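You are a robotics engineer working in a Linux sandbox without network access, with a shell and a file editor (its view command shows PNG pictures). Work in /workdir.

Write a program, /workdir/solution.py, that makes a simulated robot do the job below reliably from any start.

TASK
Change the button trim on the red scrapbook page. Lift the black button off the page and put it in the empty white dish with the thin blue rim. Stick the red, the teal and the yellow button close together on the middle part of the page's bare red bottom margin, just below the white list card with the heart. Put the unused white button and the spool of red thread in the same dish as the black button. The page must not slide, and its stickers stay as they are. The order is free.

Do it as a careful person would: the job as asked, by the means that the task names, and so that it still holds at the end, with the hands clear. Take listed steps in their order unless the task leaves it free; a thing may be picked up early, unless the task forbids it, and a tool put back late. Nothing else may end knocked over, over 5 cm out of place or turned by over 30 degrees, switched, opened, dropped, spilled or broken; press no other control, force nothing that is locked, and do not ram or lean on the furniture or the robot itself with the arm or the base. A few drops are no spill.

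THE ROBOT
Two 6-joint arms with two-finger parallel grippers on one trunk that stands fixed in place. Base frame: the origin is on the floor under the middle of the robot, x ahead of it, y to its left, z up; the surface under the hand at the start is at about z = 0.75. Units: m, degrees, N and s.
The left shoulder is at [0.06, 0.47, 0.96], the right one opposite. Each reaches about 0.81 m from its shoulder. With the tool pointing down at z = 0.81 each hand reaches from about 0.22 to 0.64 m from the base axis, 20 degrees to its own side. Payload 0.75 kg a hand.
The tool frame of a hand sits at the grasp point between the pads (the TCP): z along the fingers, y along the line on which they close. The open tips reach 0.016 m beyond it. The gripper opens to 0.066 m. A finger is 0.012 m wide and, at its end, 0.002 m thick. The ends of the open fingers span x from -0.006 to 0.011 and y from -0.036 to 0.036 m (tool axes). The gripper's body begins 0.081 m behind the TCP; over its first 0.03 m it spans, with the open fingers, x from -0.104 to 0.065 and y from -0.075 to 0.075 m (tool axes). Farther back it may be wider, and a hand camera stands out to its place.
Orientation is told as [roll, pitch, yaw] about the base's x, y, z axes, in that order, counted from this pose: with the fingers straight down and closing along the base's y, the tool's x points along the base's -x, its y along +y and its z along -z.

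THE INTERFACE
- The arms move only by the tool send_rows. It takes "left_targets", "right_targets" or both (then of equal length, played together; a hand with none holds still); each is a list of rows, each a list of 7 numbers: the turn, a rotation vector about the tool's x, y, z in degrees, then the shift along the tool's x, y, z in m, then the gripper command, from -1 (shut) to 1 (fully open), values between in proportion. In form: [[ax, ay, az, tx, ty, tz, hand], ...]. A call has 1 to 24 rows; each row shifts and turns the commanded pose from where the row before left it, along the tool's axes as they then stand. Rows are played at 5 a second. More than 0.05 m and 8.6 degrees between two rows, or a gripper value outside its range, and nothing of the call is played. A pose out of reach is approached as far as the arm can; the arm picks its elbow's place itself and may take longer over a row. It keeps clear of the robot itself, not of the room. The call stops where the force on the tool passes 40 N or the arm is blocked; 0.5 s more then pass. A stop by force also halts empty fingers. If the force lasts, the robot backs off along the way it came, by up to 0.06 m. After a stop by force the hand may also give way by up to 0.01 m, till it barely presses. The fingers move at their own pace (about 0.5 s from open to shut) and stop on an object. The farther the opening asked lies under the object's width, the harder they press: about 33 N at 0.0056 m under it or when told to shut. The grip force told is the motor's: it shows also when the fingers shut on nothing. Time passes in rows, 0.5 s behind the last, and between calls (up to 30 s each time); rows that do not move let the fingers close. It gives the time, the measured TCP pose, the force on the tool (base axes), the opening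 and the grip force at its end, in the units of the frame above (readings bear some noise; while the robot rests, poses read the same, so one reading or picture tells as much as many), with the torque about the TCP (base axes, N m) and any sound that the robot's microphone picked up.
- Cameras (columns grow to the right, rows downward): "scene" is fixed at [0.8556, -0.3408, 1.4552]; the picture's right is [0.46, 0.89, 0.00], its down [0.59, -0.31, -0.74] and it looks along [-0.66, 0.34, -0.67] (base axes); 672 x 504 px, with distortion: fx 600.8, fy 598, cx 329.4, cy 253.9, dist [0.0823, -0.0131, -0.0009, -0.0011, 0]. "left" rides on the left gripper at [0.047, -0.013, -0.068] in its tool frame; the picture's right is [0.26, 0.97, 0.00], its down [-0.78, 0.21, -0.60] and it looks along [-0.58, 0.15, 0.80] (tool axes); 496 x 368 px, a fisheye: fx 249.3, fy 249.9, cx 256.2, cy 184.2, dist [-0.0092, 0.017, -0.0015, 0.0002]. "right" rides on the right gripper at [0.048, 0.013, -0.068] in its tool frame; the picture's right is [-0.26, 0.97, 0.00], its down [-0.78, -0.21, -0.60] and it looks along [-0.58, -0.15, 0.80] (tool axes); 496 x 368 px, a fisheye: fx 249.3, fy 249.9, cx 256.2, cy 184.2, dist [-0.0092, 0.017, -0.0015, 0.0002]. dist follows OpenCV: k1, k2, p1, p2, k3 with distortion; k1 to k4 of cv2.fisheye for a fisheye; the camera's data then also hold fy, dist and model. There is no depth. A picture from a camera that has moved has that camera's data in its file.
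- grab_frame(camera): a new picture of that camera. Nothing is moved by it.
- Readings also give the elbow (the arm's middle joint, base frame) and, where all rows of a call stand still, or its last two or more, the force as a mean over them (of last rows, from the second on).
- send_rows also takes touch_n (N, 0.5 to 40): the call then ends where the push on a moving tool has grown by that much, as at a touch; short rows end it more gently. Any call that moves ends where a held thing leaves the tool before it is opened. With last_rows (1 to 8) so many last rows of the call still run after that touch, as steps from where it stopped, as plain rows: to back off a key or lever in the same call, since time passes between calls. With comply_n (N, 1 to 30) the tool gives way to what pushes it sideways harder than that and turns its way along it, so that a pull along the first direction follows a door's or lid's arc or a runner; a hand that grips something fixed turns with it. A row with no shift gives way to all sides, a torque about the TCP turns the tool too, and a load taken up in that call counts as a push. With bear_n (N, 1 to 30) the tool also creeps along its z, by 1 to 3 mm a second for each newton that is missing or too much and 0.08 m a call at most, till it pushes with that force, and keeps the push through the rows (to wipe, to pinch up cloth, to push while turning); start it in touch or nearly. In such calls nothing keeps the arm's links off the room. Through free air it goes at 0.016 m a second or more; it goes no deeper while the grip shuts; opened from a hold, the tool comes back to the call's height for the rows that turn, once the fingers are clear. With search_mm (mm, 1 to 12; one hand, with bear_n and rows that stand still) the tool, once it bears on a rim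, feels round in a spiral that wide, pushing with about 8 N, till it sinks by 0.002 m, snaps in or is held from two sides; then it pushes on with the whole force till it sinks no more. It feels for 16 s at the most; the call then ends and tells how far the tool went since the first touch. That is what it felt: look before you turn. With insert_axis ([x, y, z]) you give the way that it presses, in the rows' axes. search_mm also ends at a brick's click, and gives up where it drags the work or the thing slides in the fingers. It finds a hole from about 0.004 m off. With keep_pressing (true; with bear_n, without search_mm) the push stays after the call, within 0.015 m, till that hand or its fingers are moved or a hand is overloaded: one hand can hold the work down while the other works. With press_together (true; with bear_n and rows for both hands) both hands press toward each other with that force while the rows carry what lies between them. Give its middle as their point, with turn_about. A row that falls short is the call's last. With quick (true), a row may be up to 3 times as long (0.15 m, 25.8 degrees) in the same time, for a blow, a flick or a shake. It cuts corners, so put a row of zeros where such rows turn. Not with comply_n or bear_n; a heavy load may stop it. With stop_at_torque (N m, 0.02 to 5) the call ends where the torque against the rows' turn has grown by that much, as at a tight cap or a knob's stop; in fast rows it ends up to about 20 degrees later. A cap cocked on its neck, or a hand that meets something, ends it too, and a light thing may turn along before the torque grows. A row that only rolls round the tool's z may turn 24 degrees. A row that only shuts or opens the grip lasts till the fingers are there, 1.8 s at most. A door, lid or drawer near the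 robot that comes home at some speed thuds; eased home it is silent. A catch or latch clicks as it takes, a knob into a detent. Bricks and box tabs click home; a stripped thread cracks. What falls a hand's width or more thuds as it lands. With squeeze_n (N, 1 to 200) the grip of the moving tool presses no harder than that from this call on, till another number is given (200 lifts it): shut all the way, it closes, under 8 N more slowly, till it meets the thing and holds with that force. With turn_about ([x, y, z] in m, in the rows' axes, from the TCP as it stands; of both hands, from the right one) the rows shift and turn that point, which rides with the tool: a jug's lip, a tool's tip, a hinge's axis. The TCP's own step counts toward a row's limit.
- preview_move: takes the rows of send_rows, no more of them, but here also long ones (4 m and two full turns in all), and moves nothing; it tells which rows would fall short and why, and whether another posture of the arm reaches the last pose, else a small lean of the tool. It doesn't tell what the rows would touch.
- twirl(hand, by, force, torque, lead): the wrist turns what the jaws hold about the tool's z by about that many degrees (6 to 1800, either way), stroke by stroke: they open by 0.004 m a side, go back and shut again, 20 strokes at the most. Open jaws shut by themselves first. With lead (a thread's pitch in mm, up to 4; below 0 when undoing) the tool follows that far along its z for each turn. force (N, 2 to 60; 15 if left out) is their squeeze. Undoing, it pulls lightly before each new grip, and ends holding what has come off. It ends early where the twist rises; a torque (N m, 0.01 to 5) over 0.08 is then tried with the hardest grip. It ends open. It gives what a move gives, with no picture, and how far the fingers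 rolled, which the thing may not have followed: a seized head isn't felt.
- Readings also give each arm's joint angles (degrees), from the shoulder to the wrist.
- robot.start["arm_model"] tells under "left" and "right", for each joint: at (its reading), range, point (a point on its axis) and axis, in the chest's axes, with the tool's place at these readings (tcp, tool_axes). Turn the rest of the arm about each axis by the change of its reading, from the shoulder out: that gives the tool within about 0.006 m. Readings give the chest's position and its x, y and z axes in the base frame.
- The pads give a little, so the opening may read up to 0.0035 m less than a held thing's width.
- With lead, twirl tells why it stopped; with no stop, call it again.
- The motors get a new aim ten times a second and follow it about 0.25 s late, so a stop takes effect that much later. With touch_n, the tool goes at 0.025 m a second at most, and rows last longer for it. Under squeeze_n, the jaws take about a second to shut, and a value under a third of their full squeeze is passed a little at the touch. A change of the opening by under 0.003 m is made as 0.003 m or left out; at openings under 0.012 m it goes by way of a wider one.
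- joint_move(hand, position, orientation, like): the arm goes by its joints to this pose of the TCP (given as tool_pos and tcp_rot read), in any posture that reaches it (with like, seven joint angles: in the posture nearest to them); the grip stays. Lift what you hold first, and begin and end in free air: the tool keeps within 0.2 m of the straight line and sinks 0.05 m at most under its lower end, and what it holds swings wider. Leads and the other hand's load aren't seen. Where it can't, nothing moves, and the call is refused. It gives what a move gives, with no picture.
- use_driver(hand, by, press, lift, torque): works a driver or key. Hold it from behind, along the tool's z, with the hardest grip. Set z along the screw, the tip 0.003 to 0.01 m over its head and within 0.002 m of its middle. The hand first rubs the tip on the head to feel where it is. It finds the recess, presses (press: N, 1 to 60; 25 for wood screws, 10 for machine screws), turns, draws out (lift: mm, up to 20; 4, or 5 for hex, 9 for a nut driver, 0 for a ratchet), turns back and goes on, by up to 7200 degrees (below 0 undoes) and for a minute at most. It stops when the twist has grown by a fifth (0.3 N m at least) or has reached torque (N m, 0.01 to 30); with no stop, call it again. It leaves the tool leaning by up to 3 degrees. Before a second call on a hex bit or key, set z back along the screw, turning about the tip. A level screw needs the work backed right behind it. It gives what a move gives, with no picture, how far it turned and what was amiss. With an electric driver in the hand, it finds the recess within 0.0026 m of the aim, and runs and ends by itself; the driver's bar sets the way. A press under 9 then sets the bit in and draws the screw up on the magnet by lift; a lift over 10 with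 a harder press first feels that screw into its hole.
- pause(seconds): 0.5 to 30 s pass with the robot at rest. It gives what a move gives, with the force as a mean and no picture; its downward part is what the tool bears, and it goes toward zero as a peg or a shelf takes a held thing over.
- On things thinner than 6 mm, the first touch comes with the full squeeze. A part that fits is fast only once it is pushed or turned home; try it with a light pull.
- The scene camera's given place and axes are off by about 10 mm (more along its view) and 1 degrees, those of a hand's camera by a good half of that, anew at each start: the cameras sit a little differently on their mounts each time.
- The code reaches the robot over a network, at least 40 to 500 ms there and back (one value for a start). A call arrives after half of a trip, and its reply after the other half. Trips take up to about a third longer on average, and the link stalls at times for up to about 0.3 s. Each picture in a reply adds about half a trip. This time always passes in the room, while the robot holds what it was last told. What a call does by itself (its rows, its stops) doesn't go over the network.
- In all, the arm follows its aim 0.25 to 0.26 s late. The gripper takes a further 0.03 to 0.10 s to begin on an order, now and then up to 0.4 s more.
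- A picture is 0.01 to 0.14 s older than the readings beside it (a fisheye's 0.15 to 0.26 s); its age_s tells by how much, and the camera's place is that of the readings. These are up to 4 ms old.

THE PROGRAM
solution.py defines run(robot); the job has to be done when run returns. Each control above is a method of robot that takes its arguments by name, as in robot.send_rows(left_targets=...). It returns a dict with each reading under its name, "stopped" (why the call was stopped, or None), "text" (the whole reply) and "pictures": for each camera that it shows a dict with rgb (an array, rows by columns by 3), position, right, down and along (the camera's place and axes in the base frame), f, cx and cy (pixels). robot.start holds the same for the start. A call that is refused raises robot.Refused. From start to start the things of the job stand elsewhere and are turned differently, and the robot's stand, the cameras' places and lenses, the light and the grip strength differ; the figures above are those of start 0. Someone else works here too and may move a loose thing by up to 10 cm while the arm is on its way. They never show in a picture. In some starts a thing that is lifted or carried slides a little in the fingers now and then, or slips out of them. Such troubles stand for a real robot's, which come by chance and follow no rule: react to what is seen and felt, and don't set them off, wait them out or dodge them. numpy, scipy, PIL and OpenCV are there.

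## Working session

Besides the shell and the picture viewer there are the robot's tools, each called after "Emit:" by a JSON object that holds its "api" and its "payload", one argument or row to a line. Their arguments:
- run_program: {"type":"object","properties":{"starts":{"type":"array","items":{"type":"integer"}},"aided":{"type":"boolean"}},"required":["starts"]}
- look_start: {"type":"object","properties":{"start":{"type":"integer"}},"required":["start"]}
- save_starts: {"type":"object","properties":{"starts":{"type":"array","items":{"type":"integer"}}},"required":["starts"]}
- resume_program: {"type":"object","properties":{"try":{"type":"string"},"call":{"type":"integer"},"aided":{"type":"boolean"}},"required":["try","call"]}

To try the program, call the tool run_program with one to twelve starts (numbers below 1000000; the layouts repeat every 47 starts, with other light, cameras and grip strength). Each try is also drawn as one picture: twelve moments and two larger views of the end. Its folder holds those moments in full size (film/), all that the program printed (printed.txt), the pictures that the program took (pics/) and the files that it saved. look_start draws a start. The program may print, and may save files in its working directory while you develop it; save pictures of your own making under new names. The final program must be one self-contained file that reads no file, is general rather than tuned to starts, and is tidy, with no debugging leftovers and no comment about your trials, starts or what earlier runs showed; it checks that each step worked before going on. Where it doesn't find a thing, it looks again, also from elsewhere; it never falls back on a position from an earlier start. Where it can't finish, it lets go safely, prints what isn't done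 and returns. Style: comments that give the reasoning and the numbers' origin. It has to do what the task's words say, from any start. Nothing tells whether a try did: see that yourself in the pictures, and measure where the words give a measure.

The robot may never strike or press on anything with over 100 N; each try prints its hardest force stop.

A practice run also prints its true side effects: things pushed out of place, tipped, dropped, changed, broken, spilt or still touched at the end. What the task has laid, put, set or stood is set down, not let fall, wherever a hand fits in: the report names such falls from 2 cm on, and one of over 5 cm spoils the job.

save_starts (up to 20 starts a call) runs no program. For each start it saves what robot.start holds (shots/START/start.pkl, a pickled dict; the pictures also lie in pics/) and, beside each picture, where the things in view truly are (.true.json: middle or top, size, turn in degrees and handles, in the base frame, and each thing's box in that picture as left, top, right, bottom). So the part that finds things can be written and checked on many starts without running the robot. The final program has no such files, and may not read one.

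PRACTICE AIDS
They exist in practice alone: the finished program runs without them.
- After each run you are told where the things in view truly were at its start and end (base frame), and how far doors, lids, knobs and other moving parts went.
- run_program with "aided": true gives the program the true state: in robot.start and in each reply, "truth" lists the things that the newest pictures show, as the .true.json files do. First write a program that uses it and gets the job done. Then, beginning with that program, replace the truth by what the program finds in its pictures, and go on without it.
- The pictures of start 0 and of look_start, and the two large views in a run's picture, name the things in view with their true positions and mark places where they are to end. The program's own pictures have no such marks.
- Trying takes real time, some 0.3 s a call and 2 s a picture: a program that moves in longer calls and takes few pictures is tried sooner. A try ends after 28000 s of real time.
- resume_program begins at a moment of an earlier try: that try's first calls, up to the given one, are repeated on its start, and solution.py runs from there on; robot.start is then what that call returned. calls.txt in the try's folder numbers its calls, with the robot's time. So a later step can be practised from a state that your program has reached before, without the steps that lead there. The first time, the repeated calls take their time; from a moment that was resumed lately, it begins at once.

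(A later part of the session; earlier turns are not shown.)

View /workdir/pics/ends045.png

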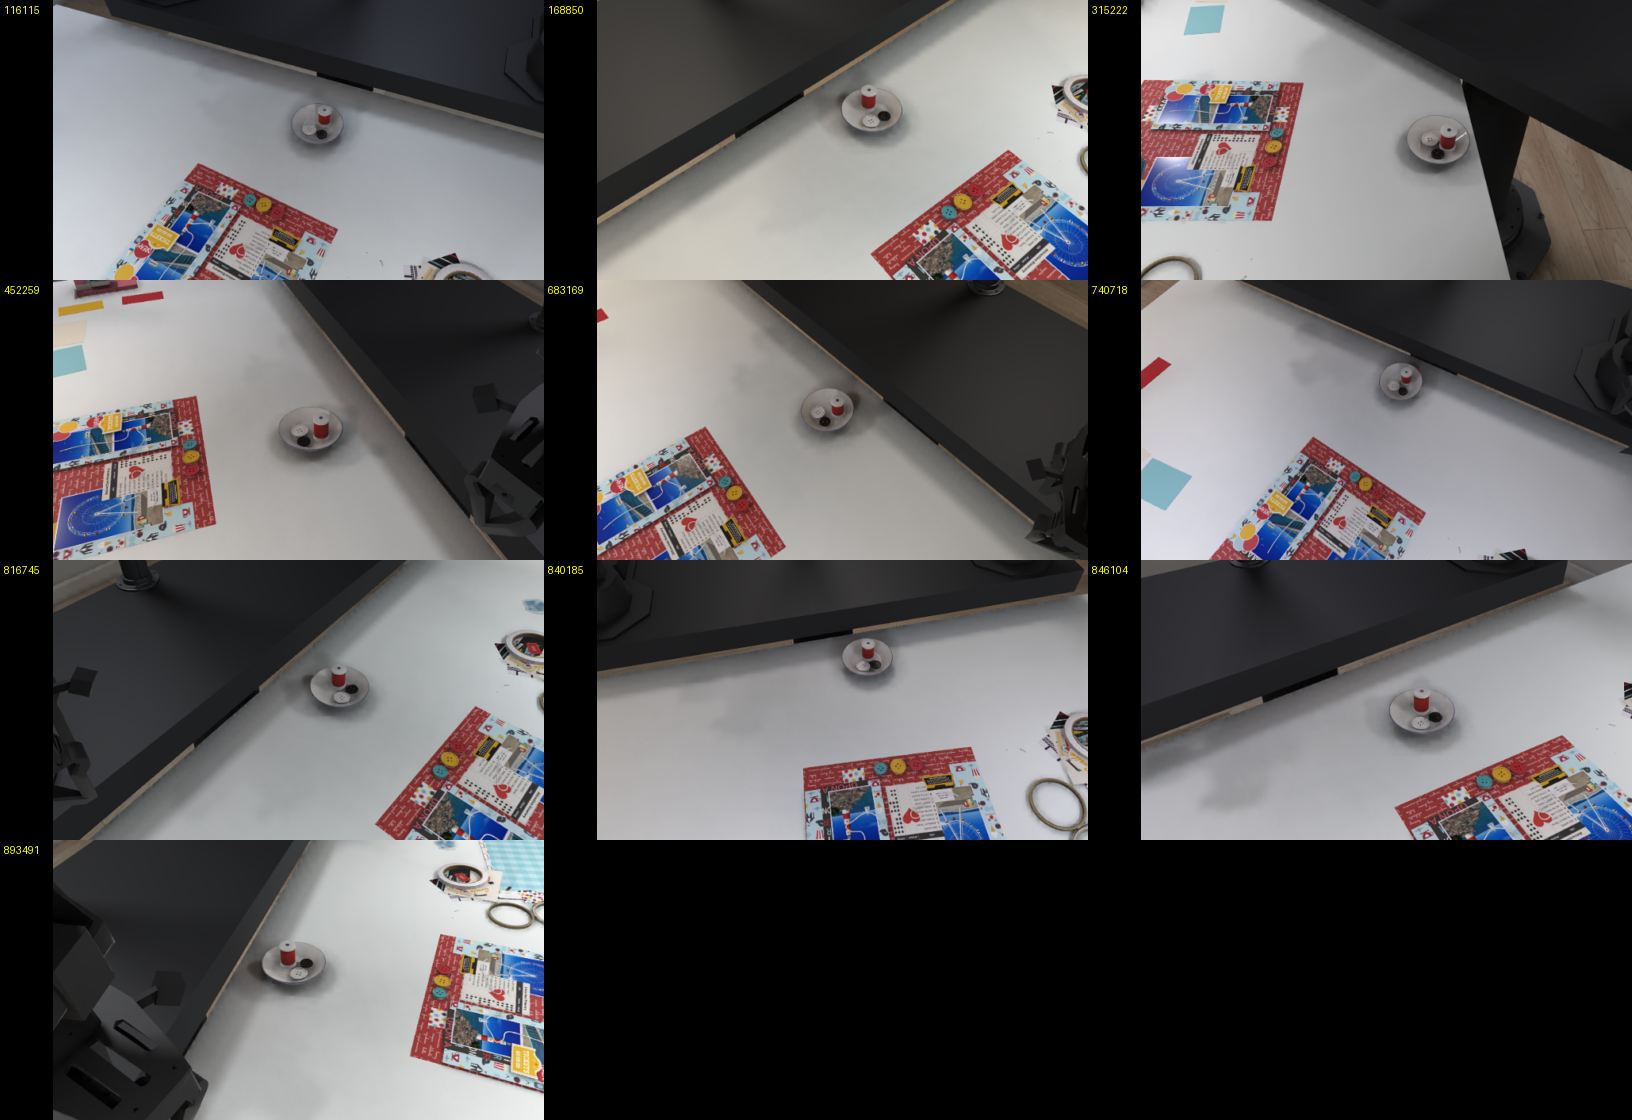

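```bash
cd /workdir && cmp solution.py runs/045_start840185/solution.py && echo "same as run"; grep -n "print(" solution.py; echo ---; grep -n -i -E "open\(|pickle|json|imwrite|\.save\(|truth|debug|trial|earlier run|start [0-9]|todo|practice" solution.py; echo ---; grep -n "^import\|^from" solution.py; python3 -m pyflakes solution.py 2>&1 | head; sed -n 1,40p solution.py
```

```text
same as run
1577:        print(trouble)
1609:                    print(trouble)
1632:                print(trouble)
1660:            print(trouble)
1666:        print("Not done: " + ", ".join(undone) + "." if undone else "The job is done.")
---
---
8:import collections
9:import contextlib
10:import itertools
12:import cv2
13:import numpy as np
14:from scipy import ndimage
15:from scipy.optimize import least_squares
16:from scipy.spatial.transform import Rotation
python3.13: No module named pyflakes
"""Change the button trim on a scrapbook page.

The arms' readings are a centimetre and some degrees off, so the program first calibrates joints and
cameras against the print on the page and against its own fingertips. Each thing is then taken and set
down under the eye of the hand's camera, with the fingers leaning away from the shoulder: upright they
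do not reach the page. Units: metres, degrees, newtons; base frame unless told otherwise.
"""
import collections
import contextlib
import itertools

import cv2
import numpy as np
from scipy import ndimage
from scipy.optimize import least_squares
from scipy.spatial.transform import Rotation

TABLE = 0.75                    # the work surface, as given
PAPER = TABLE + 0.0003          # the page's red paper; its photos and cards lie up to 5 mm higher
UP = np.array([0.0, 0.0, 1.0])

# Outline of a finger's end in the tool frame, with y counted outward from the pad: far end and near end of
# the back's edge, the two corners of the tip, far end of the pad's edge. Measured in the hand cameras.
FINGER = np.array([[13.46, 11.76, -8.0], [8.42, 1.97, 16.0], [5.81, 0.07, 16.06],
                   [-1.27, -0.04, 15.86], [-12.24, 2.98, -15.0]]) / 1000
TIP = np.array([-0.0013, 0.0, 0.016])   # between the two tip corners that are lowest when the hand leans
FULL_GAP = 0.066
SQUEEZE = 20                    # ample for these light things, and it leaves the thread undented


class Trouble(Exception):
    """A step did not work out; the text says what was seen."""


class Halt(Trouble):
    """The robot ended a move early."""


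class Unseen(Trouble):
    """A thing was not found, though the whole table was searched."""
```

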